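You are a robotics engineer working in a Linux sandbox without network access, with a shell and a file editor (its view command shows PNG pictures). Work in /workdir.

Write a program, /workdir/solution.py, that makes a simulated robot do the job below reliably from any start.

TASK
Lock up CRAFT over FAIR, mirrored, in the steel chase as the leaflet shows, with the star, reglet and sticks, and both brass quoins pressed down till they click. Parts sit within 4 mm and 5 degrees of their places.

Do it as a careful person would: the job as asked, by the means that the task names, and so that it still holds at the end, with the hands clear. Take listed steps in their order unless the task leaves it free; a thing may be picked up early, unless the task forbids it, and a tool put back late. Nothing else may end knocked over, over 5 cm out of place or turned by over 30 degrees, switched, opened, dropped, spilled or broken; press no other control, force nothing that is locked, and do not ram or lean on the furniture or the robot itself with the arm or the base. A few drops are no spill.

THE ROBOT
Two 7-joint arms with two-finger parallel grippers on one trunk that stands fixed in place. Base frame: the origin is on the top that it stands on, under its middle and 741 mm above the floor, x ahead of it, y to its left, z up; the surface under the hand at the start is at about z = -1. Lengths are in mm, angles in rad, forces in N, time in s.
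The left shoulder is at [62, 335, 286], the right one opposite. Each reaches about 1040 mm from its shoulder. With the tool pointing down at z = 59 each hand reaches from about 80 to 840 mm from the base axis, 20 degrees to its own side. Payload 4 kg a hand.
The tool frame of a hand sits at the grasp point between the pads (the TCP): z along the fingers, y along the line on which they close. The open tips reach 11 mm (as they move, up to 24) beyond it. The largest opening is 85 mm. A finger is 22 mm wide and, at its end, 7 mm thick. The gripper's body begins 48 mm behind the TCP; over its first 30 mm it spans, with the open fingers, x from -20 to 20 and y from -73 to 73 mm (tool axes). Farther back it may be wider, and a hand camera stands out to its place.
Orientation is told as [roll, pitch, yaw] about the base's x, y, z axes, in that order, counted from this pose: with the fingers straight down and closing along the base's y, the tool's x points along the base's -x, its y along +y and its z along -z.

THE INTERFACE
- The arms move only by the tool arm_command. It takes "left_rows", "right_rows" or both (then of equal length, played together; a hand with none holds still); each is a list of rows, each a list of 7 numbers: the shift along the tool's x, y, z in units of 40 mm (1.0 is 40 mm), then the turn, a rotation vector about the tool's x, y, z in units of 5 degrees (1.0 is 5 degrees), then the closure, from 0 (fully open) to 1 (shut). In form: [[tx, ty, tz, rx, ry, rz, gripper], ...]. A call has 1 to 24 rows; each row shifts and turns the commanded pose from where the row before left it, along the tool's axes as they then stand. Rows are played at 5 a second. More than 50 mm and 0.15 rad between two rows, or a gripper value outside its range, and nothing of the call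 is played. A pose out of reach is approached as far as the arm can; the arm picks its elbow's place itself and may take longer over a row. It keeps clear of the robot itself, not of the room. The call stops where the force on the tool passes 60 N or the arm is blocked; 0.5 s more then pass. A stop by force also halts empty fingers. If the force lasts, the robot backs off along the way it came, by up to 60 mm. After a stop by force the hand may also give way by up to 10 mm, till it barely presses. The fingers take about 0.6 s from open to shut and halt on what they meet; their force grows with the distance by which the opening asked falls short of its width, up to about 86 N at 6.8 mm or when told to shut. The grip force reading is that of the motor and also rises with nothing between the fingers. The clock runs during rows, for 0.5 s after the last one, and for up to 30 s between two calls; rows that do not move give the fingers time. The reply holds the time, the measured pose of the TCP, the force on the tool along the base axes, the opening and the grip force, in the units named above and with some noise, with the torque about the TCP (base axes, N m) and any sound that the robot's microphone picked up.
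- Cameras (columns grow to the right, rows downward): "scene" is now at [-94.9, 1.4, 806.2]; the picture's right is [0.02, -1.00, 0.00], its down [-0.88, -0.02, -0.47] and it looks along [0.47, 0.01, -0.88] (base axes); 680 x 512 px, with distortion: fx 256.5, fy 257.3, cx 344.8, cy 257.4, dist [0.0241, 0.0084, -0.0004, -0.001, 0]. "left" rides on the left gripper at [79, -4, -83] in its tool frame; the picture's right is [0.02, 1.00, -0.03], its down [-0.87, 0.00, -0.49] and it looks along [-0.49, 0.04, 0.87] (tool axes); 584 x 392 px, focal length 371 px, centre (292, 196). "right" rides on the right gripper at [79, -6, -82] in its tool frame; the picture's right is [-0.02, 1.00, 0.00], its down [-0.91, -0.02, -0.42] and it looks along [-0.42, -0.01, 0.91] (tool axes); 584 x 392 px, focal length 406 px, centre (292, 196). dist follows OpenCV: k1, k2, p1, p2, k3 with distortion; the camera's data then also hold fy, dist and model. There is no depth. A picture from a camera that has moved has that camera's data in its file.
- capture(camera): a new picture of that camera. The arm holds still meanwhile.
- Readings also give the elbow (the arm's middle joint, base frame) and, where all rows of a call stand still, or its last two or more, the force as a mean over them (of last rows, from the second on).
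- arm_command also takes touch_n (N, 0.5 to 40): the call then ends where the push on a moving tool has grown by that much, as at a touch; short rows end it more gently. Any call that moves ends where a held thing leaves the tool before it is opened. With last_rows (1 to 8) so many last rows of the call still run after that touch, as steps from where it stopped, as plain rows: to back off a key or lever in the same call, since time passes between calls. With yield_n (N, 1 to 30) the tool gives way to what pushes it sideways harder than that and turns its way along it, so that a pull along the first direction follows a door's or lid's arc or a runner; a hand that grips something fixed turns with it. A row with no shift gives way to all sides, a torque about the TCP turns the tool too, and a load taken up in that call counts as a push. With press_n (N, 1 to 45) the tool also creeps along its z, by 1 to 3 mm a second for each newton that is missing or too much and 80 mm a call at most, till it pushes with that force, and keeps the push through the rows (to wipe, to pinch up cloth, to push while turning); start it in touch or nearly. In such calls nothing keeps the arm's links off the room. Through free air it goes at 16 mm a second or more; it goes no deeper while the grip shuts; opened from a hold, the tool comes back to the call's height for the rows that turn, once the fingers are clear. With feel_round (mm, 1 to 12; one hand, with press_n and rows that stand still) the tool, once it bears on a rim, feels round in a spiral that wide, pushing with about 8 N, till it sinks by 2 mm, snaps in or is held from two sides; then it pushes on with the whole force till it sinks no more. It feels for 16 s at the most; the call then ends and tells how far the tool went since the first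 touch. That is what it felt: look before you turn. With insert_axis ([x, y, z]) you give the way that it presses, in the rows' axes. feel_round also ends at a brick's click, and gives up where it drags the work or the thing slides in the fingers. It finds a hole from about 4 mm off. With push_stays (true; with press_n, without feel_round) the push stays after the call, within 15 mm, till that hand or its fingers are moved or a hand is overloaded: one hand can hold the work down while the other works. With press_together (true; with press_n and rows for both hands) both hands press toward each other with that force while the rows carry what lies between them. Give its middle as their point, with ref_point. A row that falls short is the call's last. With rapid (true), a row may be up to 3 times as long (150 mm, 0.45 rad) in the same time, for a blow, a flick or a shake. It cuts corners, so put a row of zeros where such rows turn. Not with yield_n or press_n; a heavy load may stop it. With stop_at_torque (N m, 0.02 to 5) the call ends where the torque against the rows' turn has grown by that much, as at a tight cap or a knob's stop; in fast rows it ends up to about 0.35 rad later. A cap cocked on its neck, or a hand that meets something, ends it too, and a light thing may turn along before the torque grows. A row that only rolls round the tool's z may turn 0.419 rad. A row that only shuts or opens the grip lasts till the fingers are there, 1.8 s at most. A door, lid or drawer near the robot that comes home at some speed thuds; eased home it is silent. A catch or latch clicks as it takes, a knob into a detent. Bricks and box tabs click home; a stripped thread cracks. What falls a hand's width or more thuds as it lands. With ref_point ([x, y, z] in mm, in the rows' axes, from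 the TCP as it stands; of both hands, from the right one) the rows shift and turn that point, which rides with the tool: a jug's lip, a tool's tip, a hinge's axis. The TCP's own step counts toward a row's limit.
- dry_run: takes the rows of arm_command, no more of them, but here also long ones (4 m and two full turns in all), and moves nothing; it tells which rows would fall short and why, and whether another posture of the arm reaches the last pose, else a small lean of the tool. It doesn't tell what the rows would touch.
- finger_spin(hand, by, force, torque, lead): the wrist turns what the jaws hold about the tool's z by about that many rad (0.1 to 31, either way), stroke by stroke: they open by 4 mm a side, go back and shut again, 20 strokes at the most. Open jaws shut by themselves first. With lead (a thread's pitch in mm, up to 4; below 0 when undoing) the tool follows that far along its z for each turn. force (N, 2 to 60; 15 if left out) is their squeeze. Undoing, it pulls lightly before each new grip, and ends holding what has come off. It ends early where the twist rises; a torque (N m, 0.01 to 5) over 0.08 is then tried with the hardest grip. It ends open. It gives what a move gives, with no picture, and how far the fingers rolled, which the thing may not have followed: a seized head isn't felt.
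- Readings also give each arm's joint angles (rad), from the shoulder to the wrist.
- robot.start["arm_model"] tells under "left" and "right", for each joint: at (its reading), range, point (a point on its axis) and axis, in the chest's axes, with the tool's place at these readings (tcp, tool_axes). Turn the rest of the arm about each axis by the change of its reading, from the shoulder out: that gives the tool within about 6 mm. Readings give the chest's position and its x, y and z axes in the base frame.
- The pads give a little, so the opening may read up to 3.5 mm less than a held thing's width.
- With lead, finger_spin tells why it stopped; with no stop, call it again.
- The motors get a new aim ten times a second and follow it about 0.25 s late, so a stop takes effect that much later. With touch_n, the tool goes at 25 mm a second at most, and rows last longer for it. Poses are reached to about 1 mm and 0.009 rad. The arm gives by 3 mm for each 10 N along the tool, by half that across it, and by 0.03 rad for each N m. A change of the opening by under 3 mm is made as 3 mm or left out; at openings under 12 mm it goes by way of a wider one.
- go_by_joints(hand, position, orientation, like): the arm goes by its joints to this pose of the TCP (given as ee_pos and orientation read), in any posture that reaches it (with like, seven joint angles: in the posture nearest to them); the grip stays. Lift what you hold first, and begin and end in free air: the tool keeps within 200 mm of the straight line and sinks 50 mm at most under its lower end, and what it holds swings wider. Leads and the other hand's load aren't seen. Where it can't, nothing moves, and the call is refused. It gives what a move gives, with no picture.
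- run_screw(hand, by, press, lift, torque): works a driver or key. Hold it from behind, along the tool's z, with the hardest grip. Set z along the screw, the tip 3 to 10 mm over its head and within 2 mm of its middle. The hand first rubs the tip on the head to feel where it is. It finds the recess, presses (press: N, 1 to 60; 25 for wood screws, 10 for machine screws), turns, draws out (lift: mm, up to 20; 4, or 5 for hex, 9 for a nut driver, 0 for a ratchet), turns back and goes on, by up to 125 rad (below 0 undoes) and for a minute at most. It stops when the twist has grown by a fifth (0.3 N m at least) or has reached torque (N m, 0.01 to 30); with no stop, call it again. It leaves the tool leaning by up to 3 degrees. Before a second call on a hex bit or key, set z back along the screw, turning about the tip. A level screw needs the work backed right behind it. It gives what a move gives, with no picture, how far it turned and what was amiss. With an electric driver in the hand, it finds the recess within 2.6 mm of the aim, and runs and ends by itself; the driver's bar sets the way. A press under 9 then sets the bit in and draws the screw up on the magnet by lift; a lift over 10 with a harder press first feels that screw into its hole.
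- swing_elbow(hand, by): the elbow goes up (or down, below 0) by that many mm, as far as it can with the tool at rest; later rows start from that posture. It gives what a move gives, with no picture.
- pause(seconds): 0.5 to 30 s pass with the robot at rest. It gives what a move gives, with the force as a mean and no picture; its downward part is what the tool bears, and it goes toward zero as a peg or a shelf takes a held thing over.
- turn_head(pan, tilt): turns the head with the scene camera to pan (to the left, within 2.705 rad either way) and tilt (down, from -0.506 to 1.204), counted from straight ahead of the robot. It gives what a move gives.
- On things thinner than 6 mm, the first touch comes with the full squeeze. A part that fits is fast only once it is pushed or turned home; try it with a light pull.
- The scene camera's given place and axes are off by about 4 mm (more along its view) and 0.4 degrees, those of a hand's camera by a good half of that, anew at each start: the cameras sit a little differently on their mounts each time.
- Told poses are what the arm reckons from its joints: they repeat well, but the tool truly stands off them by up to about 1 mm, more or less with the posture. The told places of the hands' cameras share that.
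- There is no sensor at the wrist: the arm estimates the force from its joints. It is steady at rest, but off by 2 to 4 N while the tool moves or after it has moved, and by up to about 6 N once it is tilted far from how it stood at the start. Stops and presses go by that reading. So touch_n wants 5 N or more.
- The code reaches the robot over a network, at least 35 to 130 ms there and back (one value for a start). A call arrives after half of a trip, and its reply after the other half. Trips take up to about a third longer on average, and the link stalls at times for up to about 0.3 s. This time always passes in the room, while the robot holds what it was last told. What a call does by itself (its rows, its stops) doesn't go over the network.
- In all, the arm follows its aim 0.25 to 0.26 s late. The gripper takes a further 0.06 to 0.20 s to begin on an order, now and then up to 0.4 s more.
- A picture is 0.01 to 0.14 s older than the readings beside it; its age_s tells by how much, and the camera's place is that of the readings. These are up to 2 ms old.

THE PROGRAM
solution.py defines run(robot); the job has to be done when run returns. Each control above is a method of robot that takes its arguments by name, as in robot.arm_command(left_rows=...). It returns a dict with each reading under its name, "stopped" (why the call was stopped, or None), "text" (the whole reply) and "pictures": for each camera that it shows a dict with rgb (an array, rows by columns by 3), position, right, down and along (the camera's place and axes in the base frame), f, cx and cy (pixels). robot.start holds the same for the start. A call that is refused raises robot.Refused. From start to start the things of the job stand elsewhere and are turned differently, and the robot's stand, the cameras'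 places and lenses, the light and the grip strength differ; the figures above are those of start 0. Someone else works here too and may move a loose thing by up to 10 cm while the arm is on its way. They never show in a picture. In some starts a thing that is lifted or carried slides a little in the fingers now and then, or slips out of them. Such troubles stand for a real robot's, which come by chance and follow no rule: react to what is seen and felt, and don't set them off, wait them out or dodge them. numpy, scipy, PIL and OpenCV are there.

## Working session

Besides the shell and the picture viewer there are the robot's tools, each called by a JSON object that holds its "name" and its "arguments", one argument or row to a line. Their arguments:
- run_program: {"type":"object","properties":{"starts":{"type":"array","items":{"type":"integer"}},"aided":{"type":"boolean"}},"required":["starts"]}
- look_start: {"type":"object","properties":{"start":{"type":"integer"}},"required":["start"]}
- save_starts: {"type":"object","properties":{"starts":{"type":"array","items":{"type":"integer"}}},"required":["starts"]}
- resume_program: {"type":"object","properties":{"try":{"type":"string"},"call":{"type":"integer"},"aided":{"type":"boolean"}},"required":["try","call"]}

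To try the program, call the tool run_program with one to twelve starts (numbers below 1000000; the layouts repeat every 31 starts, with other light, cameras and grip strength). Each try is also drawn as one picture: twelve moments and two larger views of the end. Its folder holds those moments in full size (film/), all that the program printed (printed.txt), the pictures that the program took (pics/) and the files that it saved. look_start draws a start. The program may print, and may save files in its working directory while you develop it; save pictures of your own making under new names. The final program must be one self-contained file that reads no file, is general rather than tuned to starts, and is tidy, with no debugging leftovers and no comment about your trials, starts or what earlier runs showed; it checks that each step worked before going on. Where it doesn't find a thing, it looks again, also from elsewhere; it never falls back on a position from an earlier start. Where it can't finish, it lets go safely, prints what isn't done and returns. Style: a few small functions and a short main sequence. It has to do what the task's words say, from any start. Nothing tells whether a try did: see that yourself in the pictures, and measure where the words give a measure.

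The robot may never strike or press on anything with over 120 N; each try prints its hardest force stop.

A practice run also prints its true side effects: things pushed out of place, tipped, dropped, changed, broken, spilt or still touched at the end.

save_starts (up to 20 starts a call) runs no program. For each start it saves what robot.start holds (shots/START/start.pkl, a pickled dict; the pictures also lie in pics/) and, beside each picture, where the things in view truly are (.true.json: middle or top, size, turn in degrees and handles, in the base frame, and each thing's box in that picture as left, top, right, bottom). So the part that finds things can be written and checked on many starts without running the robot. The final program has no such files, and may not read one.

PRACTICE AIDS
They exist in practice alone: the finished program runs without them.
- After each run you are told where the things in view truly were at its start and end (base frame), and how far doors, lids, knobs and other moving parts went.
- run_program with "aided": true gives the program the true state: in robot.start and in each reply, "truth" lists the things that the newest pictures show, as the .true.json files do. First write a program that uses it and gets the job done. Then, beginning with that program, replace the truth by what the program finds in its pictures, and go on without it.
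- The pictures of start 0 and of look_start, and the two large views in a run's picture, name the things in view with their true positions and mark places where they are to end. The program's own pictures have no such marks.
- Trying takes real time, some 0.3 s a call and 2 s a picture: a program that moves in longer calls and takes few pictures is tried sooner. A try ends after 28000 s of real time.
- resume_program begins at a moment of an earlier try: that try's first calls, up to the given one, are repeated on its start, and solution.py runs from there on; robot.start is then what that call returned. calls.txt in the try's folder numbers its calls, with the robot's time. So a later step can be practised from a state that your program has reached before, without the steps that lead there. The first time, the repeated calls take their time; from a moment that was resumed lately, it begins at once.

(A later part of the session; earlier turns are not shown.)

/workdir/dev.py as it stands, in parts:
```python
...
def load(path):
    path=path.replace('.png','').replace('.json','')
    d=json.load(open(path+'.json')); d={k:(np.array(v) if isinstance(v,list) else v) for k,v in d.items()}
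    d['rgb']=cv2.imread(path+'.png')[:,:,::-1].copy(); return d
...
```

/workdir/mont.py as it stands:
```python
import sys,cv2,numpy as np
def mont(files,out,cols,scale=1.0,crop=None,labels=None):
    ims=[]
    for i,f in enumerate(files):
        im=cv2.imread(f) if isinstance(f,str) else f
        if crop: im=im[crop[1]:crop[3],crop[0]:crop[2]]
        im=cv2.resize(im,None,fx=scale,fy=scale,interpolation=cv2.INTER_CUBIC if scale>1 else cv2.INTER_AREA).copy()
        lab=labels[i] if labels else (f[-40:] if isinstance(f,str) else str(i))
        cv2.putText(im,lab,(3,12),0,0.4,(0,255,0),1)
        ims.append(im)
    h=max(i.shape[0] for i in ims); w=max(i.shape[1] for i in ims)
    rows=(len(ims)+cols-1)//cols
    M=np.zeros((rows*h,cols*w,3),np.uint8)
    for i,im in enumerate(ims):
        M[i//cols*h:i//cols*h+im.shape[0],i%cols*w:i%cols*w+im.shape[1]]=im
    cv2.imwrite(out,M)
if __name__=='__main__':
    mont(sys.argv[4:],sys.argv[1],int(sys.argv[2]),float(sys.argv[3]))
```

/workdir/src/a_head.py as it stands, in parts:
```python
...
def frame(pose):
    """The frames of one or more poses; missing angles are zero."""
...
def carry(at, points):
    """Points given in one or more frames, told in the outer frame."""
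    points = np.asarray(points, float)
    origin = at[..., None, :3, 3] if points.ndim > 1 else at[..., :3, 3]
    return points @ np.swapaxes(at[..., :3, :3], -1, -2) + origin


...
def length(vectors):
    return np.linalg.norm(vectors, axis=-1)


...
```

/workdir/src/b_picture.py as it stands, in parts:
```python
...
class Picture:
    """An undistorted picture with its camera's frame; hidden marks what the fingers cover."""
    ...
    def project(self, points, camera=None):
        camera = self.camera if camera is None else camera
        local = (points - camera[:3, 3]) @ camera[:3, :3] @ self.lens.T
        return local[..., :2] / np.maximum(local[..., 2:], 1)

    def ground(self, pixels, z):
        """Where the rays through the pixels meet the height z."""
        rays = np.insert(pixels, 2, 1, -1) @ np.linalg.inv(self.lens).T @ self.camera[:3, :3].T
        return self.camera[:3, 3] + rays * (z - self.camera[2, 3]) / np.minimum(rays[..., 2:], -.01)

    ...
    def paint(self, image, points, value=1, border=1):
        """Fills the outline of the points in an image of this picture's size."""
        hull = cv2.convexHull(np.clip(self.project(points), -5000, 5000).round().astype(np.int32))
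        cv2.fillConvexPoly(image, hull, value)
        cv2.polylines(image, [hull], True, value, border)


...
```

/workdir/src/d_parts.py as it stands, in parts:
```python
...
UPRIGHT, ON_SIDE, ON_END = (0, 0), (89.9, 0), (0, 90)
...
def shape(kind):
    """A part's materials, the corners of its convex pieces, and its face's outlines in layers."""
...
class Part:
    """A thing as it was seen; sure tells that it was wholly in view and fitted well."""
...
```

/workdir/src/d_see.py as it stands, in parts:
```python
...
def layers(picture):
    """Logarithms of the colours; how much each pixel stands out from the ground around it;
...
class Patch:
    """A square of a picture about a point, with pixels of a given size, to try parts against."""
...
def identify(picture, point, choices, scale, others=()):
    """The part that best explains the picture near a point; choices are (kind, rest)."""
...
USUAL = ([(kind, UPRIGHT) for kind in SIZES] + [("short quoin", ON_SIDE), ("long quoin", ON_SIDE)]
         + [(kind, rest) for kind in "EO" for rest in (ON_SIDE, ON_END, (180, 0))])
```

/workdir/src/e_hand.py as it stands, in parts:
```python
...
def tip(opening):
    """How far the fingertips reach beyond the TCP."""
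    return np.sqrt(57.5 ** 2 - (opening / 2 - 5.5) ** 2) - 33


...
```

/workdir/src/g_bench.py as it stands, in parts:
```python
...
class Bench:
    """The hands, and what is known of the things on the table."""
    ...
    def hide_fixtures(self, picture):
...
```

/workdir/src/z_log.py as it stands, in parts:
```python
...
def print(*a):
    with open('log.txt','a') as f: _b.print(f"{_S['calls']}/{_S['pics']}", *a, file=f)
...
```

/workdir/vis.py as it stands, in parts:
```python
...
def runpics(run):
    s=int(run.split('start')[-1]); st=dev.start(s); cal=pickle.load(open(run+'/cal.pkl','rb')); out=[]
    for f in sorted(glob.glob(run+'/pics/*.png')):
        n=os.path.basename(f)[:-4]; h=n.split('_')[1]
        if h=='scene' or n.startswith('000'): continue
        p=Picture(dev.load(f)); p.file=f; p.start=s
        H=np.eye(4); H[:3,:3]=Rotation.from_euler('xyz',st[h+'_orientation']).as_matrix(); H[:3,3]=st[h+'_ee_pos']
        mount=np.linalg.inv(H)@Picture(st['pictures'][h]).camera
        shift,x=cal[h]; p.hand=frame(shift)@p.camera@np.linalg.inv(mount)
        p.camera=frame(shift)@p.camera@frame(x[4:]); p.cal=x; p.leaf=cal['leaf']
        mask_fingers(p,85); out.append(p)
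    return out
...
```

```bash
cd /workdir && sed -n '98,106p;158,259p' runs/011_start36/log.txt | cut -c1-260
```

```text
249/44   plan [('left', [232.0, 433.0, 27.0, 150.0, 0.0, -15.0], 43.9, [276.0, 217.0, 28.0, 150.0, 0.0, -15.0])]
253/44    gap 43.9 43.9 18.9 [-0.3 -1.2  0.2] [-0.29 -0.07 -0.04]
263/45   plan [('right', [271.0, 220.0, 35.0, 150.0, 0.0, 0.0], 43.9, [312.0, 62.0, 76.0, 274.0, 0.0, 0.0])]
267/46    saw []
267/46 TROUBLE no R is found
267/46 R 1 408.1
267/46   search [221. 260.   0.]
270/47    saw [('R', [272, 219, 149, 0, 0], 199, True, ('C', 95))]
271/47   plan [('right', [272.0, 219.0, 34.0, 149.0, 0.0, 0.0], 43.9, [312.0, 62.0, 76.0, 274.0, 0.0, 0.0])]
365/65    CHECK F [-0.03 -2.17 -1.5 ] 53
365/65 short stick 0 527.9
369/65   plan [('left', [283.0, -296.0, 35.0, 110.0, 0.0, 0.0], 13.2, [342.0, -40.0, 79.0, 184.0, 0.0, 0.0])]
373/66    saw [('short stick', [284, -295, 111, 0, 0], 118, True, ('long stick', 73))]
374/66   plan [('left', [284.0, -295.0, 35.0, 111.0, 0.0, 0.0], 13.2, [342.0, -40.0, 79.0, 184.0, 0.0, 0.0])]
378/66    gap 13.1 13.2 19.8 [-2.2 -1.5 -0.6] [-0.7   0.27  0.13]
383/68    held [ 0.11 -1.2  -2.  ] 1.0 39
383/68    chase [0.13 2.15 0.11] 0.68
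384/68    down True 0.3 [ 2.84  0.51 -0.7 ]
385/68    slide True [ 7.12  1.52 -2.7 ]
386/68    slide True [ 2.45 -0.87 -1.6 ]
387/68    slide True [ 3.76 -0.65 -1.2 ]
388/68    slide True [ 3.69 -4.76  0.6 ]
389/68    slide True [ 1.24 -2.39 -2.6 ]
394/68    touch -0.4 [ 0.4 -2.1  0.5] 0
398/69    chase [ 1.22  0.54 -0.19] 0.57
398/69    CHECK short stick [ 1.21  6.95 -0.5 ] 114
398/69 long stick 0 573.6
399/69   plan [('left', [466.0, 53.0, 35.0, 102.0, 0.0, 0.0], 13.2, [284.0, 36.0, 79.0, 94.0, 0.0, 0.0])]
402/70    saw [('long stick', [466, 53, 102, 0, 0], 257, True, ('short stick', 119))]
403/70   plan [('left', [466.0, 53.0, 35.0, 102.0, 0.0, 0.0], 13.2, [284.0, 36.0, 79.0, 94.0, 0.0, 0.0])]
407/70    gap 13.1 13.2 17.7 [-1.  -1.3  0.4] [ 0.08 -0.6  -0.47]
412/72    held [ 1.41  0.69 -0.  ] 1.0 133
412/72    chase [-1.5  -0.1   0.44] 0.56
413/72    down True 0.1 [ 2.46 -0.58 -0.1 ]
414/72    slide True [ 2.01 -5.46 -0.7 ]
415/72    slide True [ 3.   -0.12 -0.4 ]
416/72    slide True [ 1.98 -1.75 -3.  ]
417/72    slide True [ 6.23 -3.96 -2.5 ]
418/72    slide True [ 4.69 -1.74 -1.2 ]
419/72    slide True [ 5.21 -0.07 -1.8 ]
424/72    touch -0.1 [-0.9 -1.   1.1] 0
428/73    chase [ 0.68 -1.39 -0.28] 0.61
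428/73    CHECK long stick [-0.06 -3.86  0.  ] 266
428/73 short quoin 0 610.2
432/73   plan [('right', [456.0, 324.0, 23.0, 211.0, 0.0, 45.0], 51.9, [284.0, -164.0, 23.0, 210.0, 0.0, -45.0])]
436/74    saw [('short quoin', [469, 332, 300, 90, 0], 81, True, ('I', 44)), ('O', [360, 266, 311, 0, 90], 67, False, ('long quoin', 5))]
437/74   plan [('right', [456.0, 324.0, 25.0, 210.0, 0.0, 45.0], 51.9, [256.0, -163.0, 23.0, 210.0, -0.0, -45.0])]
441/74    gap 52.0 51.9 19.5 [-0.4 -0.5  4. ] [ 0.38 -0.27  1.46]
451/75   plan [('left', [241.0, -171.0, 34.0, 120.0, 0.0, 0.0], 16.5, [350.0, -49.0, 77.0, 184.0, 0.0, 0.0])]
455/76    saw [('short quoin', [240, -170, 120, 0, 0], 77, True, ('E', 41))]
456/76   plan [('left', [240.0, -170.0, 33.0, 120.0, 0.0, 0.0], 16.5, [350.0, -49.0, 77.0, 184.0, 0.0, 0.0])]
460/76    gap 16.7 16.5 19.4 [-1.1 -1.3  1.2] [ 0.96  0.37 -0.21]
462/77    ! ['stopped in row 4 (left hand): the held thing left the tool; the commanded pose is now the measured one']
462/77 TROUBLE the short quoin has left the fingers
468/79 short quoin 1 670.1
468/79   search [ 251. -221.    0.]
471/80    saw [('long stick', [-57, -178, 94, 0, 0], 155, False, ('long quoin', 7)), ('short quoin', [246, -169, 122, 0, 0], 102, True, ('I', 33))]
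472/80   plan [('left', [246.0, -169.0, 33.0, 122.0, 0.0, 0.0], 16.5, [350.0, -49.0, 77.0, 184.0, 0.0, 0.0])]
475/81    saw [('short quoin', [246, -167, 122, 0, 0], 101, True, ('I', 14))]
476/81   plan [('left', [246.0, -167.0, 33.0, 122.0, 0.0, 0.0], 16.5, [350.0, -49.0, 77.0, 184.0, 0.0, 0.0])]
480/81    gap 18.4 16.5 33.1 [-2.  -1.6  1. ] [ 0.52 -0.09  0.49]
485/83    held [-0.86  1.16 -5.  ] 1.0 46
485/83    chase [-0.54  0.39 -0.14] 0.55
486/83    down False 3.1 [ 0.74 -2.55 -0.7 ]
486/83 TROUBLE the short quoin does not go down
487/83    no way left True [350. -48.  73. 184.   0.   0.] [ 246. -167.   68.  -59.    0.    0.]
493/85 short quoin 2 695.1
493/85   search [ 340. -191.    0.]
496/86    saw []
496/86   search [160. 109.   0.]
499/87    saw [('O', [363, 269, 44, 90, 0], 97, False, ('short quoin', 42))]
499/87   search [ 430. -401.    0.]
505/88    saw [('long stick', [636, -626, 4, 0, 0], 97, False, ('long quoin', 16)), ('long stick', [248, -652, 4, 0, 0], 109, False, ('short stick', 3))]
505/88   search [  40. -161.    0.]
509/89    saw [('O', [-37, -558, 276, 90, 0], 50, False, ('R', 1))]
509/89   search [430. 259.   0.]
515/90    saw [('short quoin', [362, 276, 41, 90, 0], 68, True, ('O', 24))]
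516/90   plan [('left', [372.0, 265.0, 23.0, 131.0, 0.0, -45.0], 51.9, [383.0, -128.0, 23.0, 120.0, -0.0, 45.0])]
519/91    saw [('O', [363, 271, 42, 90, 0], 162, True, ('E', 88))]
519/91 TROUBLE no short quoin is found
519/91 long quoin 0 740.3
520/91   plan [('left', [298.0, 425.0, 33.0, 84.0, 0.0, 0.0], 16.5, [271.0, 49.0, 77.0, 94.0, 0.0, 0.0])]
523/92    saw [('long quoin', [298, 425, 264, 90, 0], 145, True, ('short quoin', 74))]
527/92   plan [('left', [298.0, 451.0, 30.0, 264.0, 0.0, -15.0], 23.0, [364.0, -158.0, 86.0, 0.0, -45.0, -15.0]), ('right', [417.0, -187.0, 85.0, 180.0, -45.0, -15.0], 16.5, [417.0, -171.0, 31.0, 180.0, 0.0, -15.0])]
531/92    gap 23.2 23.0 19.8 [ 0.3 -2.1  0.5] [-0.15 -0.44  0.37]
535/93    ! ['stopped in row 11 (left hand): the held thing left the tool; the commanded pose is now the measured one']
535/93 TROUBLE the long quoin has left the fingers
541/95 long quoin 1 766.5
541/95   search [400. 379.   0.]
544/96    saw [('long quoin', [373, 362, 210, 90, 0], 155, True, ('short quoin', 68)), ('O', [362, 270, 310, 0, 90], 106, True, ('short quoin', 17))]
548/96   plan [('left', [394.0, 378.0, 30.0, 210.0, 0.0, -15.0], 23.0, [364.0, -128.0, 86.0, 0.0, -45.0, -15.0]), ('right', [417.0, -157.0, 85.0, 180.0, -45.0, -15.0], 16.5, [417.0, -141.0, 31.0, 180.0, 0.0, -15.0])]
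551/97    saw [('long quoin', [372, 362, 210, 90, 0], 141, True, ('short quoin', 52))]
555/97   plan [('left', [393.0, 378.0, 30.0, 210.0, 0.0, -15.0], 23.0, [364.0, -128.0, 86.0, 0.0, -45.0, -15.0]), ('right', [417.0, -157.0, 85.0, 180.0, -45.0, -15.0], 16.5, [417.0, -141.0, 31.0, 180.0, 0.0, -15.0])]
559/97    gap 24.8 23.0 31.6 [-0.3 -0.7  1.1] [ 0.29 -0.01  0.17]
568/98    gap 18.0 16.5 32.4 [-0.1 -0.6  0.9] [-0.13 -0.09  0.45]
581/99   plan [('right', [390.0, -141.0, 34.0, 180.0, 0.0, 0.0], 16.5, [271.0, 49.0, 77.0, 274.0, 0.0, 0.0])]
584/100    saw [('C', [441, -250, 312, 0, 0], 115, True, ('S', 2)), ('long quoin', [390, -144, 0, 0, 0], 123, True, ('short stick', 40))]
585/100   plan [('right', [390.0, -144.0, 33.0, 180.0, 0.0, 0.0], 16.5, [271.0, 49.0, 77.0, 274.0, 0.0, 0.0])]
589/100    gap 16.7 16.5 19.7 [-2.2 -0.3  1.5] [-0.63  0.16 -0.12]
594/102    held [-0.72  0.03  0.5 ] 1.0 110
594/102    chase [ 0.7  -0.25 -0.09] 0.71
595/102    down False 6.1 [-0.49  0.23 -1.5 ]
595/102 TROUBLE the long quoin does not go down
602/102 long quoin 2 852.1
603/102   plan [('right', [390.0, -144.0, 33.0, 360.0, 0.0, 0.0], 16.5, [272.0, 49.0, 77.0, 274.0, 0.0, 0.0])]
606/103    saw [('long quoin', [389, -145, 0, 0, 0], 96, True, ('short stick', 19))]
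607/103   plan [('right', [389.0, -145.0, 33.0, 180.0, 0.0, 0.0], 16.5, [272.0, 49.0, 77.0, 274.0, 0.0, 0.0])]
612/103    gap 16.7 16.5 19.9 [-0.9  1.8  0.3] [-0.53 -0.24  0.68]
616/104    ! ['stopped in row 3 (right hand): the held thing left the tool; the commanded pose is now the measured one']
616/104 TROUBLE the long quoin has left the fingers
624/106 END 879 63
```

```bash
cd /workdir && cat > rl.py <<'E'
import glob, pickle, os, sys, time
import dev
from mont import mont
for _f in sorted(glob.glob('/workdir/src/[a-i]_*.py')): exec(compile(open(_f).read(),_f,'exec'))
np.set_printoptions(suppress=True, precision=2, linewidth=200)
def mask_fingers(picture,gap):
    y, z = gap / 2, -tip(gap)
    pad = [(y, z), (y + 7, z), (y + 14, z + 7), (y + 14, z + 45), (y, z + 45)]
    links = [(y, z + 40), (y + 34, z + 38), (70, 62), (10, 62)]
    for side, (outline, half) in itertools.product((-1, 1), ((pad, 11), (links, 17))):
        corners = [(x, side * y, z) for y, z in outline for x in (-half, half)]
        picture.paint(picture.hidden, carry(picture.hand, corners), border=7)
def rundir(r): return glob.glob(f'/workdir/runs/*{r}')[-1] if '/' not in r else r
def files(run): return [f for f in sorted(glob.glob(run+'/pics/*.png'),key=lambda f:int(os.path.basename(f).split('_')[0])) if 'scene' not in f and '/000_' not in f]
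def getpic(run,n):
    """picture number n (1-based as in the log) and a bench as it was then"""
    run=rundir(run); m=pickle.load(open(run+'/meta.pkl','rb'))[n-1]; f=files(run)[n-1]
    p=Picture(dev.load(f)); p.camera=m['camera']; p.hand=m['hand']; p.file=f; p.meta=m; mask_fingers(p,m['gap'])
    b=Bench.__new__(Bench); b.forme,b.scale,b.fixed=m['forme'],m['scale'],m['fixed']; b.loose=[Part(*q) for q in m['loose']]; b.hands=[]; b.seated=[]
    return p,b
def draw(p,parts,img=None,z=2):
    img=cv2.resize(np.uint8(np.clip(p.rgb,0,255)),None,fx=z,fy=z,interpolation=cv2.INTER_CUBIC) if img is None else img
    for q in parts:
        at=frame(q.pose)*[q.scale,q.scale,q.scale,1]; _,pieces,face=shape(q.kind)
        P=lambda x:np.int32(((p.project(carry(at,x))+.5)*z-.5)*16)
        for pc in pieces: cv2.polylines(img,[cv2.convexHull(P(pc))],True,(0,255,0) if q.sure else (0,160,255),1,cv2.LINE_AA,4)
        for l in face[1:]: cv2.polylines(img,[P(x) for x in l],True,(0,255,255),1,cv2.LINE_AA,4)
        u=np.int32(p.project(q.pose[:3])*z); cv2.putText(img,f'{q.kind} {q.score:.0f}',(int(u[0])+20,int(u[1])-30),0,.55,(255,0,255),2)
    return img
def sheet(imgs,cols,out='/tmp/m.png'):
    from PIL import Image
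    h,w=max(i.shape[0] for i in imgs),max(i.shape[1] for i in imgs); S=np.zeros((-(-len(imgs)//cols)*h,cols*w,3),np.uint8)
    for k,i in enumerate(imgs): S[k//cols*h:k//cols*h+i.shape[0],k%cols*w:k%cols*w+i.shape[1]]=i
    Image.fromarray(S).save(out)
if __name__=='__main__':
    imgs=[]; z=float(sys.argv[2])
    for a in sys.argv[3:]:
        r,ns=a.split(':')
        for n in ns.split(','):
            p,b=getpic(r,int(n)); i=draw(p,[],z=z); cv2.putText(i,f'{r}:{n}',(4,16),0,.55,(0,255,0),2); imgs.append(i)
    sheet(imgs,int(sys.argv[1]))
E
grep -n "END\|TROUBLE\|CRASH\|  ! \|touch\|press \|dry\|no way" runs/011_start38/log.txt | cut -c1-170 | head -40; grep -c search runs/011_start38/log.txt; echo; grep -n "END\|TROUBLE\|CRASH\|  ! \|touch\|press \|dry\|no way\|calib\|CHECK" runs/011_start33/log.txt | cut -c1-170 | head -70; grep -c search runs/011_start33/log.txt
```

```text
21:101/20    ! ["left hand out of reach, approached as far as the arm can: row 12 (row 12: the arm would meet the robot's body; short by 6.0 mm and 0.035 rad)"]
27:117/22    ! ['left hand out of reach, approached as far as the arm can: row 2 (row 2: joint 1, 6 at its end (1 is at the shoulder); short by 10.0 mm and 0.035 rad)']
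29:117/22    no way left True [-97. 507. 310. 307.  -0.   9.] [-235.  -14.  301.   60.    0.   12.]
30:117/22    no way left True [-97. 507. 310. 307.  -0.   9.] [-244.  -11.  301.   80.    0.   12.]
31:117/22    no way left True [-97. 507. 310. 307.  -0.   9.] [-253.  -11.  301.  100.    0.   12.]
32:117/22    no way right True [ 330. -540.  340.  142.    0.    0.] [-240.  -26.  299.  320.    0.   12.]
137:343/59    dry left (row 13: the arm would meet the robot's body; short by 42.0 mm and 0.2
138:344/59    dry left (row 13: the arm would meet the robot's body; short by 46.0 mm and 0.2
139:345/59    dry left (row 13: the arm would meet the robot's body; short by 46.0 mm and 0.2
140:346/59    dry left (row 13: the arm would meet the robot's body; short by 46.0 mm and 0.2
142:350/59    no way right True [ 330. -540.  340.  142.   -0.    0.] [-72. 318. 119. 374.   0. -20.]
143:350/59    no way right True [ 330. -540.  340.  142.   -0.    0.] [-70. 305. 119. 394.   0. -20.]
144:350/59    no way right True [ 330. -540.  340.  142.   -0.    0.] [-70. 330. 119. 354.   0. -20.]
146:354/60 TROUBLE no R is found
150:362/61    dry left (row 13: the arm would meet the robot's body; short by 56.0 mm and 0.3
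151:362/61 TROUBLE the R cannot be reached
154:363/61    no way right True [ 330. -540.  340.  142.   -0.    0.] [-72. 317. 119. 375.   0. -20.]
155:363/61    no way right True [ 330. -540.  340.  142.   -0.    0.] [-70. 304. 119. 395.   0. -20.]
156:363/61    no way right True [ 330. -540.  340.  142.   -0.    0.] [-71. 329. 119. 355.   0. -20.]
158:367/62 TROUBLE no R is found
186:420/71 TROUBLE no F is found
192:427/73 TROUBLE no F is found
198:434/75 TROUBLE no F is found
212:459/78    touch -0.4 [-1.2 -1.   2.1] 0
229:489/82    touch -0.5 [-0.5 -0.5  2.2] 0
235:500/84 TROUBLE no short quoin is found
250:549/90    touch 1.0 [ 0.5 -1.   1.4] 0
251:550/90    ! ['heard: snap']
252:550/90    press -0.4 [-1.5  3.8 20.2] 0
253:551/90    press -0.5 [-3.8  8.6 40.9] 0
262:593/94    dry right (row 11: joint 1 at its end (1 is at the shoulder); short by 40.0 mm a
263:594/94    dry right (row 11: joint 1 at its end (1 is at the shoulder); short by 58.0 mm a
264:595/94    dry right (row 6: joint 1 at its end (1 is at the shoulder); short by 40.0 mm an
265:596/94    dry right (row 12: joint 1 at its end (1 is at the shoulder); short by 31.0 mm a
266:597/94    dry right (row 12: joint 1 at its end (1 is at the shoulder); short by 13.0 mm a
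267:598/94    dry right (row 7: joint 1 at its end (1 is at the shoulder); short by 58.0 mm an
268:599/94    dry right (row 7: joint 1 at its end (1 is at the shoulder); short by 32.0 mm an
269:600/94    dry right (row 7: joint 1 at its end (1 is at the shoulder); short by 24.0 mm an
270:601/94    dry right (row 12: joint 1 at its end (1 is at the shoulder); short by 16.0 mm a
271:602/94    dry right (row 12: joint 1 at its end (1 is at the shoulder); short by 11.0 mm a
70

2:33/6 calibrated left [0.   0.   2.64] [ 340.5  -173.5     0.    -84.25    1.13] [390.93 -72.   -83.6    1.14   0.33   0.15  -1.35  -0.16  -0.23   0.2 ] 1.137 0.84696569
3:59/12 calibrated right [0.   0.   2.73] [ 345.58 -168.64    0.    -83.85    1.14] [392.54 -71.86 -83.63   1.14   0.1   -0.53  -2.66   0.03  -0.05   0.07] 1.14 0.7486486
21:101/20 TROUBLE no T is found
41:142/28    CHECK T [ 1.85 -0.77  1.  ] 92
53:167/32    CHECK F [-4.5  -0.22  1.  ] 66
65:189/36    CHECK A [ 0.78 -0.37  4.  ] 65
77:214/40    CHECK R [ 1.73  0.47 -1.  ] 57
81:218/41 TROUBLE no C is found
118:279/55    no way left True [330. 540. 340. 218.   0.   0.] [-190.   60.  302.  -20.    0.    0.]
121:286/56    no way left True [-183.   70.  301.  -40.    0.    0.] [330. 540. 340. 218.   0.   0.]
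122:286/56 TROUBLE no C is found
125:286/56    no way left True [-183.   70.  301.  -40.    0.    0.] [330. 540. 340. 218.   0.   0.]
127:286/56    no way left True [-183.   70.  301.  -40.    0.    0.] [330. 540. 340. 218.   0.   0.]
129:286/56    no way left True [-183.   70.  301.  -40.    0.    0.] [330. 540. 340. 218.   0.   0.]
131:286/56    no way left True [-183.   70.  301.  -40.    0.    0.] [558. 192. 302. 180.   0.  12.]
132:286/56    no way left True [-183.   70.  301.  -40.    0.    0.] [563. 213. 302. 140.   0.  12.]
133:286/56    no way left True [-183.   70.  301.  -40.    0.    0.] [561. 182. 302. 200.   0.  12.]
134:286/56    no way left True [-183.   70.  301.  -40.    0.    0.] [570. 221. 302. 120.   0.  12.]
135:286/56    no way left True [-183.   70.  301.  -40.    0.    0.] [568. 173. 302. 220.   0.  12.]
136:286/56    no way left True [-183.   70.  301.  -40.    0.    0.] [577. 167. 302. 240.   0.  12.]
137:286/56    no way left True [-183.   70.  301.  -40.    0.    0.] [569. 287. 289. 100.   0.  24.]
138:286/56    no way left True [-183.   70.  301.  -40.    0.    0.] [496. 192. 289. 180.   0.  24.]
139:286/56    no way left True [-183.   70.  301.  -40.    0.    0.] [330. 540. 340. 218.   0.   0.]
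141:286/56    no way left True [-183.   70.  301.  -40.    0.    0.] [330. 540. 340. 218.   0.   0.]
143:286/56    no way left True [-183.   70.  301.  -40.    0.    0.] [379. 233. 302. 160.   0.  12.]
144:286/56    no way left True [-183.   70.  301.  -40.    0.    0.] [390. 251. 302. 120.   0.  12.]
145:286/56    no way left True [-183.   70.  301.  -40.    0.    0.] [388. 203. 302. 220.   0.  12.]
146:286/56    no way left True [-183.   70.  301.  -40.    0.    0.] [383. 243. 302. 140.   0.  12.]
147:286/56    no way left True [-183.   70.  301.  -40.    0.    0.] [359. 305. 289. 120.   0.  24.]
148:286/56    no way left True [-183.   70.  301.  -40.    0.    0.] [330. 540. 340. 218.   0.   0.]
150:286/56    no way left True [-183.   70.  301.  -40.    0.    0.] [559. 143. 302. 160.   0.  12.]
151:286/56    no way left True [-183.   70.  301.  -40.    0.    0.] [496. 132. 289. 180.   0.  24.]
152:286/56    no way left True [-183.   70.  301.  -40.    0.    0.] [558. 132. 302. 180.   0.  12.]
153:286/56    no way left True [-183.   70.  301.  -40.    0.    0.] [561. 122. 302. 200.   0.  12.]
154:286/56    no way left True [-183.   70.  301.  -40.    0.    0.] [330. 540. 340. 218.   0.   0.]
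182:333/68 TROUBLE no C is found
195:360/72    CHECK reglet [ 2.33 -1.07  0.  ] 243
207:382/76    CHECK star [ 2.98 -0.82  1.  ] 210
230:419/86    no way left True [410. 393. 302. 200.  -0.  12.] [-230.   40.  302.   40.    0.   12.]
231:419/86    no way left True [410. 393. 302. 200.  -0.  12.] [-239.   46.  302.   60.    0.   12.]
232:419/86    no way left True [410. 393. 302. 200.  -0.  12.] [-224.   31.  302.   20.    0.   12.]
233:419/86    no way left True [410. 393. 302. 200.  -0.  12.] [-250.   48.  302.   80.    0.   12.]
234:419/86    no way left True [410. 393. 302. 200.  -0.  12.] [-261.   47.  302.  100.    0.   12.]
235:419/86    no way right True [ 330. -540.  340.  142.    0.    0.] [-236.   16.  299.  300.    0.   12.]
236:419/86    no way right True [ 330. -540.  340.  142.    0.    0.] [-236.   22.  299.  320.    0.   12.]
237:419/86    no way right True [ 330. -540.  340.  142.    0.    0.] [-237.   10.  299.  280.    0.   12.]
242:426/87    no way right True [-205.  -38.  291.  300.   -0.   24.] [ 330. -540.  340.  142.    0.    0.]
244:426/87    no way right True [-205.  -38.  291.  300.   -0.   24.] [ 637. -452.  291.  160.    0.   24.]
245:426/87    no way right True [-205.  -38.  291.  300.   -0.   24.] [ 637. -477.  291.  180.    0.   24.]
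246:426/87    no way right True [-205.  -38.  291.  300.   -0.   24.] [ 645. -428.  291.  140.    0.   24.]
247:426/87    no way right True [-205.  -38.  291.  300.   -0.   24.] [ 646. -500.  291.  200.    0.   24.]
248:426/87    no way right True [-205.  -38.  291.  300.   -0.   24.] [ 695. -473.  299.  160.    0.   12.]
249:426/87    no way right True [-205.  -38.  291.  300.   -0.   24.] [ 699. -477.  299.  180.    0.   12.]
250:426/87    no way right True [-205.  -38.  291.  300.   -0.   24.] [ 705. -479.  299.  200.    0.   12.]
251:426/87    no way right True [-205.  -38.  291.  300.   -0.   24.] [ 693. -468.  299.  140.    0.   12.]
252:426/87    no way right True [-205.  -38.  291.  300.   -0.   24.] [ 663. -519.  291.  220.    0.   24.]
253:426/87    no way right True [-205.  -38.  291.  300.   -0.   24.] [ 661. -409.  291.  120.    0.   24.]
254:426/87    no way right True [-205.  -38.  291.  300.   -0.   24.] [ 710. -479.  299.  220.    0.   12.]
255:426/87    no way right True [-205.  -38.  291.  300.   -0.   24.] [ 692. -462.  299.  120.    0.   12.]
259:426/87    no way right True [-205.  -38.  291.  300.   -0.   24.] [ 637. -512.  291.  160.    0.   24.]
260:426/87    no way right True [-205.  -38.  291.  300.   -0.   24.] [ 637. -537.  291.  180.    0.   24.]
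261:426/87    no way right True [-205.  -38.  291.  300.   -0.   24.] [ 645. -488.  291.  140.    0.   24.]
262:426/87    no way right True [-205.  -38.  291.  300.   -0.   24.] [ 695. -533.  299.  160.    0.   12.]
263:426/87    no way right True [-205.  -38.  291.  300.   -0.   24.] [ 646. -560.  291.  200.    0.   24.]
264:426/87    no way right True [-205.  -38.  291.  300.   -0.   24.] [ 699. -537.  299.  180.    0.   12.]
265:426/87    no way right True [-205.  -38.  291.  300.   -0.   24.] [ 693. -528.  299.  140.    0.   12.]
266:426/87    no way right True [-205.  -38.  291.  300.   -0.   24.] [ 705. -539.  299.  200.    0.   12.]
267:426/87    no way right True [-205.  -38.  291.  300.   -0.   24.] [ 661. -469.  291.  120.    0.   24.]
268:426/87    no way right True [-205.  -38.  291.  300.   -0.   24.] [ 692. -522.  299.  120.    0.   12.]
269:426/87    no way right True [-205.  -38.  291.  300.   -0.   24.] [ 710. -539.  299.  220.    0.   12.]
134
```

```bash
cd /workdir && for s in 33 38 41; do grep -B2 "TROUBLE no" runs/011_start$s/log.txt | grep -A1 saw | cut -c1-250; done; python3 rl.py 3 1.1 36:46 41:66 38:60,71,73,84 33:20,41,32
```

```text
101/20    saw [('E', [218, 156, 152, 180, 0], 104, True, ('T', 12))]
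101/20 TROUBLE no T is found
--
218/41    saw [('E', [463, -7, 56, 180, 0], 98, True, ('C', 4))]
218/41 TROUBLE no C is found
--
333/68    saw [('I', [106, 52, 0, 0, 0], 50, False, ('F', 2))]
333/68 TROUBLE no C is found
--
460/95    saw [('E', [398, -412, 135, 180, 0], 106, True, ('R', 4)), ('O', [471, -361, -7, 180, 0], 88, True, ('E', 25))]
460/95 TROUBLE no R is found
--
530/111    saw [('E', [401, -410, 134, 180, 0], 95, True, ('F', 26))]
530/111 TROUBLE no R is found
--
557/116    saw [('O', [-116, 258, 186, 0, 90], 101, False, ('short stick', 4)), ('E', [-111, 213, 7, 180, 0], 80, False, ('long stick', 7))]
557/116 TROUBLE no A is found
--
602/124    saw [('E', [524, -276, 4, 180, 0], 89, True, ('F', 3))]
602/124 TROUBLE no F is found
--
671/139    saw [('O', [473, -369, 172, 180, 0], 89, True, ('E', 3)), ('long stick', [429, -111, 96, 0, 0], 49, False, ('short stick', 3))]
671/139 TROUBLE no F is found
--
678/141    saw [('O', [526, -276, 94, 90, 0], 81, True, ('E', 3))]
678/141 TROUBLE no F is found
--
885/167    saw []
885/167 TROUBLE no long quoin is found
354/60    saw [('long stick', [-199, 315, 94, 0, 0], 123, False, ('E', 15))]
354/60 TROUBLE no R is found
--
367/62    saw [('long stick', [-198, 304, 94, 0, 0], 143, False, ('short stick', 40))]
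367/62 TROUBLE no R is found
--
420/71    saw []
420/71 TROUBLE no F is found
--
427/73    saw []
427/73 TROUBLE no F is found
--
434/75    saw []
434/75 TROUBLE no F is found
--
500/84    saw [('short quoin', [250, -285, 44, 90, 0], 56, False, ('E', 36))]
500/84 TROUBLE no short quoin is found
--
607/95    saw [('short stick', [371, -229, 60, 0, 0], 92, True, ('long quoin', 15))]
607/95 TROUBLE no long quoin is found
--
759/126    saw [('long stick', [-2, 717, 4, 0, 0], 148, False, ('short stick', 42)), ('long stick', [-212, 477, 94, 0, 0], 108, False, ('short stick', 35)), ('long stick', [-194, 232, 94, 0, 0], 99, False, ('short stick', 32))]
759/126 TROUBLE no long quoin is found
357/66    saw []
357/66 TROUBLE no I is found
--
364/68    saw []
364/68 TROUBLE no I is found
```

View /tmp/m.png

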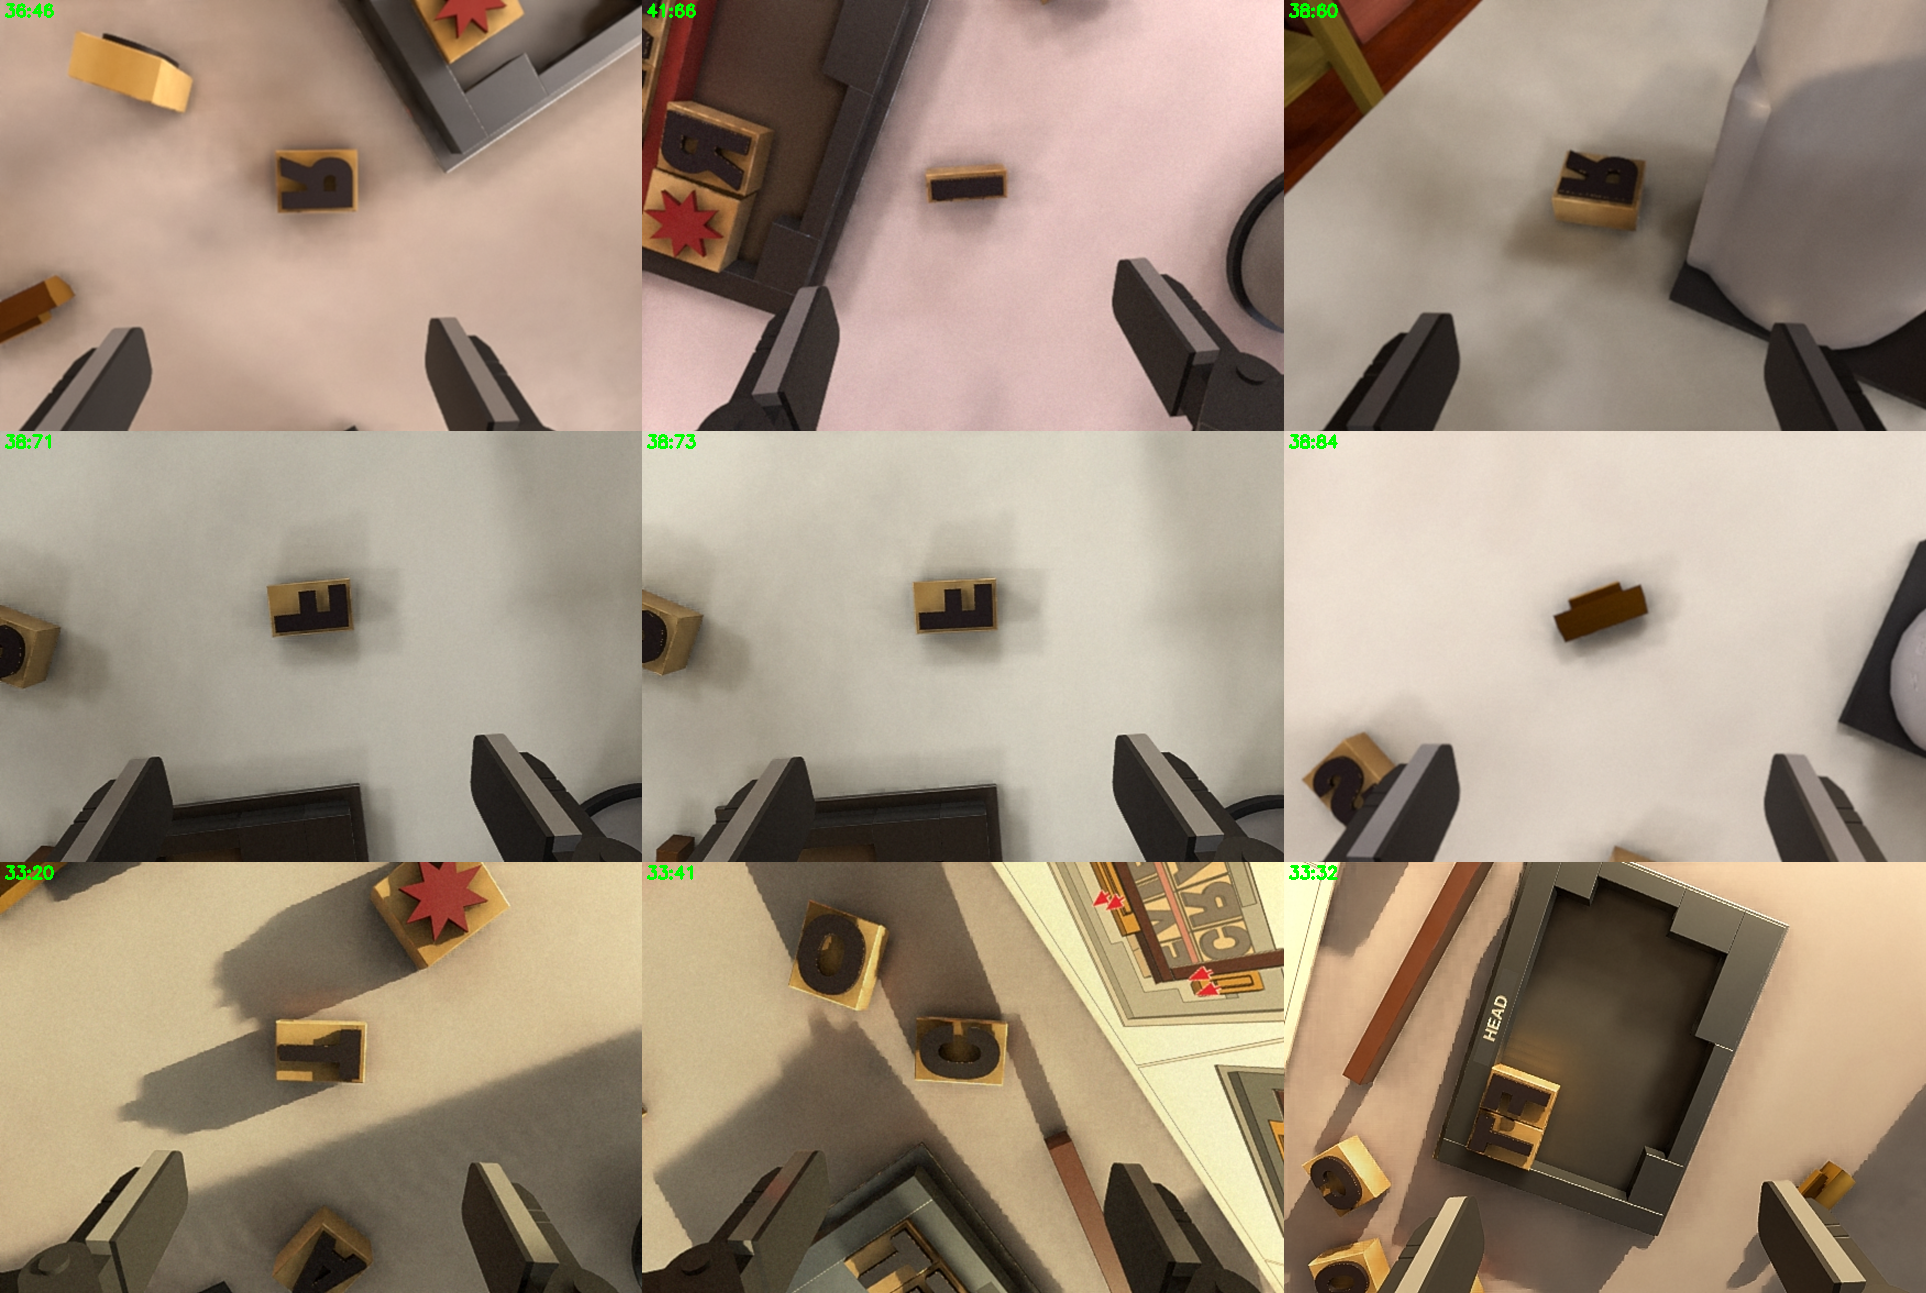

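```bash
cd /workdir && cat > t10.py <<'E'
from rl import *
imgs=[]
for r,n,kind,rest in (('36',46,'R',UPRIGHT),('41',66,'I',UPRIGHT),('38',60,'R',UPRIGHT),('38',71,'F',UPRIGHT),('38',84,'short quoin',ON_SIDE),('33',20,'T',UPRIGHT),('33',41,'C',UPRIGHT)):
    p,b=getpic(r,n); b.hide_fixtures(p)
    pt=p.ground(np.array([285.,168]),10)
    q=identify(p,pt,[(kind,rest)],b.scale); q2=identify(p,pt,USUAL,b.scale)
    print(r,n,b.scale,q.pose,q.scale,q.score,q2.kind,q2.score,[(x.kind,x.pose[:2]) for x in b.loose if length(x.pose[:2]-pt[:2])<60])
    P=Patch(p,pt,.6); c=np.int32(p.project(q.pose[:3])*3); i=draw(p,[q],z=3)[c[1]-140:c[1]+140,c[0]-180:c[0]+180]
    imgs.append(i)
    for m in (shape(kind)[0][0],'ink'):
        x=cv2.resize(np.uint8(np.clip(128+P.maps[m]*400,0,255))[250-47:250+47,250-60:250+60],None,fx=3,fy=3); imgs.append(np.dstack([x]*3))
    x=cv2.resize(np.uint8(layers(p)[3]*255*(1-p.hidden*.5)),None,fx=.61,fy=.61); imgs.append(np.dstack([x]*3))
sheet(imgs,4)
E
python3 t10.py
```

```text
36 46 1.0971092586158198 [310.36 231.75   9.87   0.     0.     0.  ] 1.0971092586158198 0.0 C 0.0 [('R', array([271.04, 220.17]))]
41 66 0.9783767890199939 [248.25  23.94   8.81   0.     0.     0.  ] 0.9783767890199939 0.0 long stick 0.36868536472320557 [('I', array([206.24,  36.78]))]
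38 60 0.9785596273804754 [-35.77 318.6    8.81 287.     0.     0.  ] 0.9635596273804754 47.64421394868735 F 48.709716796875 [('R', array([-35.83, 318.59]))]
38 71 0.9785596273804754 [ 175.64 -161.78    8.81   90.5     0.      0.  ] 0.9635596273804754 31.56312969728354 T 32.97756767272949 [('F', array([ 175.44, -161.16]))]
38 84 0.9785596273804754 [ 249.96 -285.31    7.35   43.5    89.9     0.  ] 0.9785596273804754 55.70846939086914 short quoin 55.70846939086914 [('short quoin', array([ 250.2 , -284.97]))]
33 20 1.140154947632834 [217.06 156.58  10.26 151.     0.     0.  ] 1.0951549476328342 99.11239253842021 E 111.79645402667549 [('T', array([218.98, 155.21]))]
33 41 1.140154947632834 [463.62  -6.76  10.26 237.     0.     0.  ] 1.1251549476328342 98.44211992882268 C 98.44211992882268 [('C', array([465.19,  -7.4 ]))]
```

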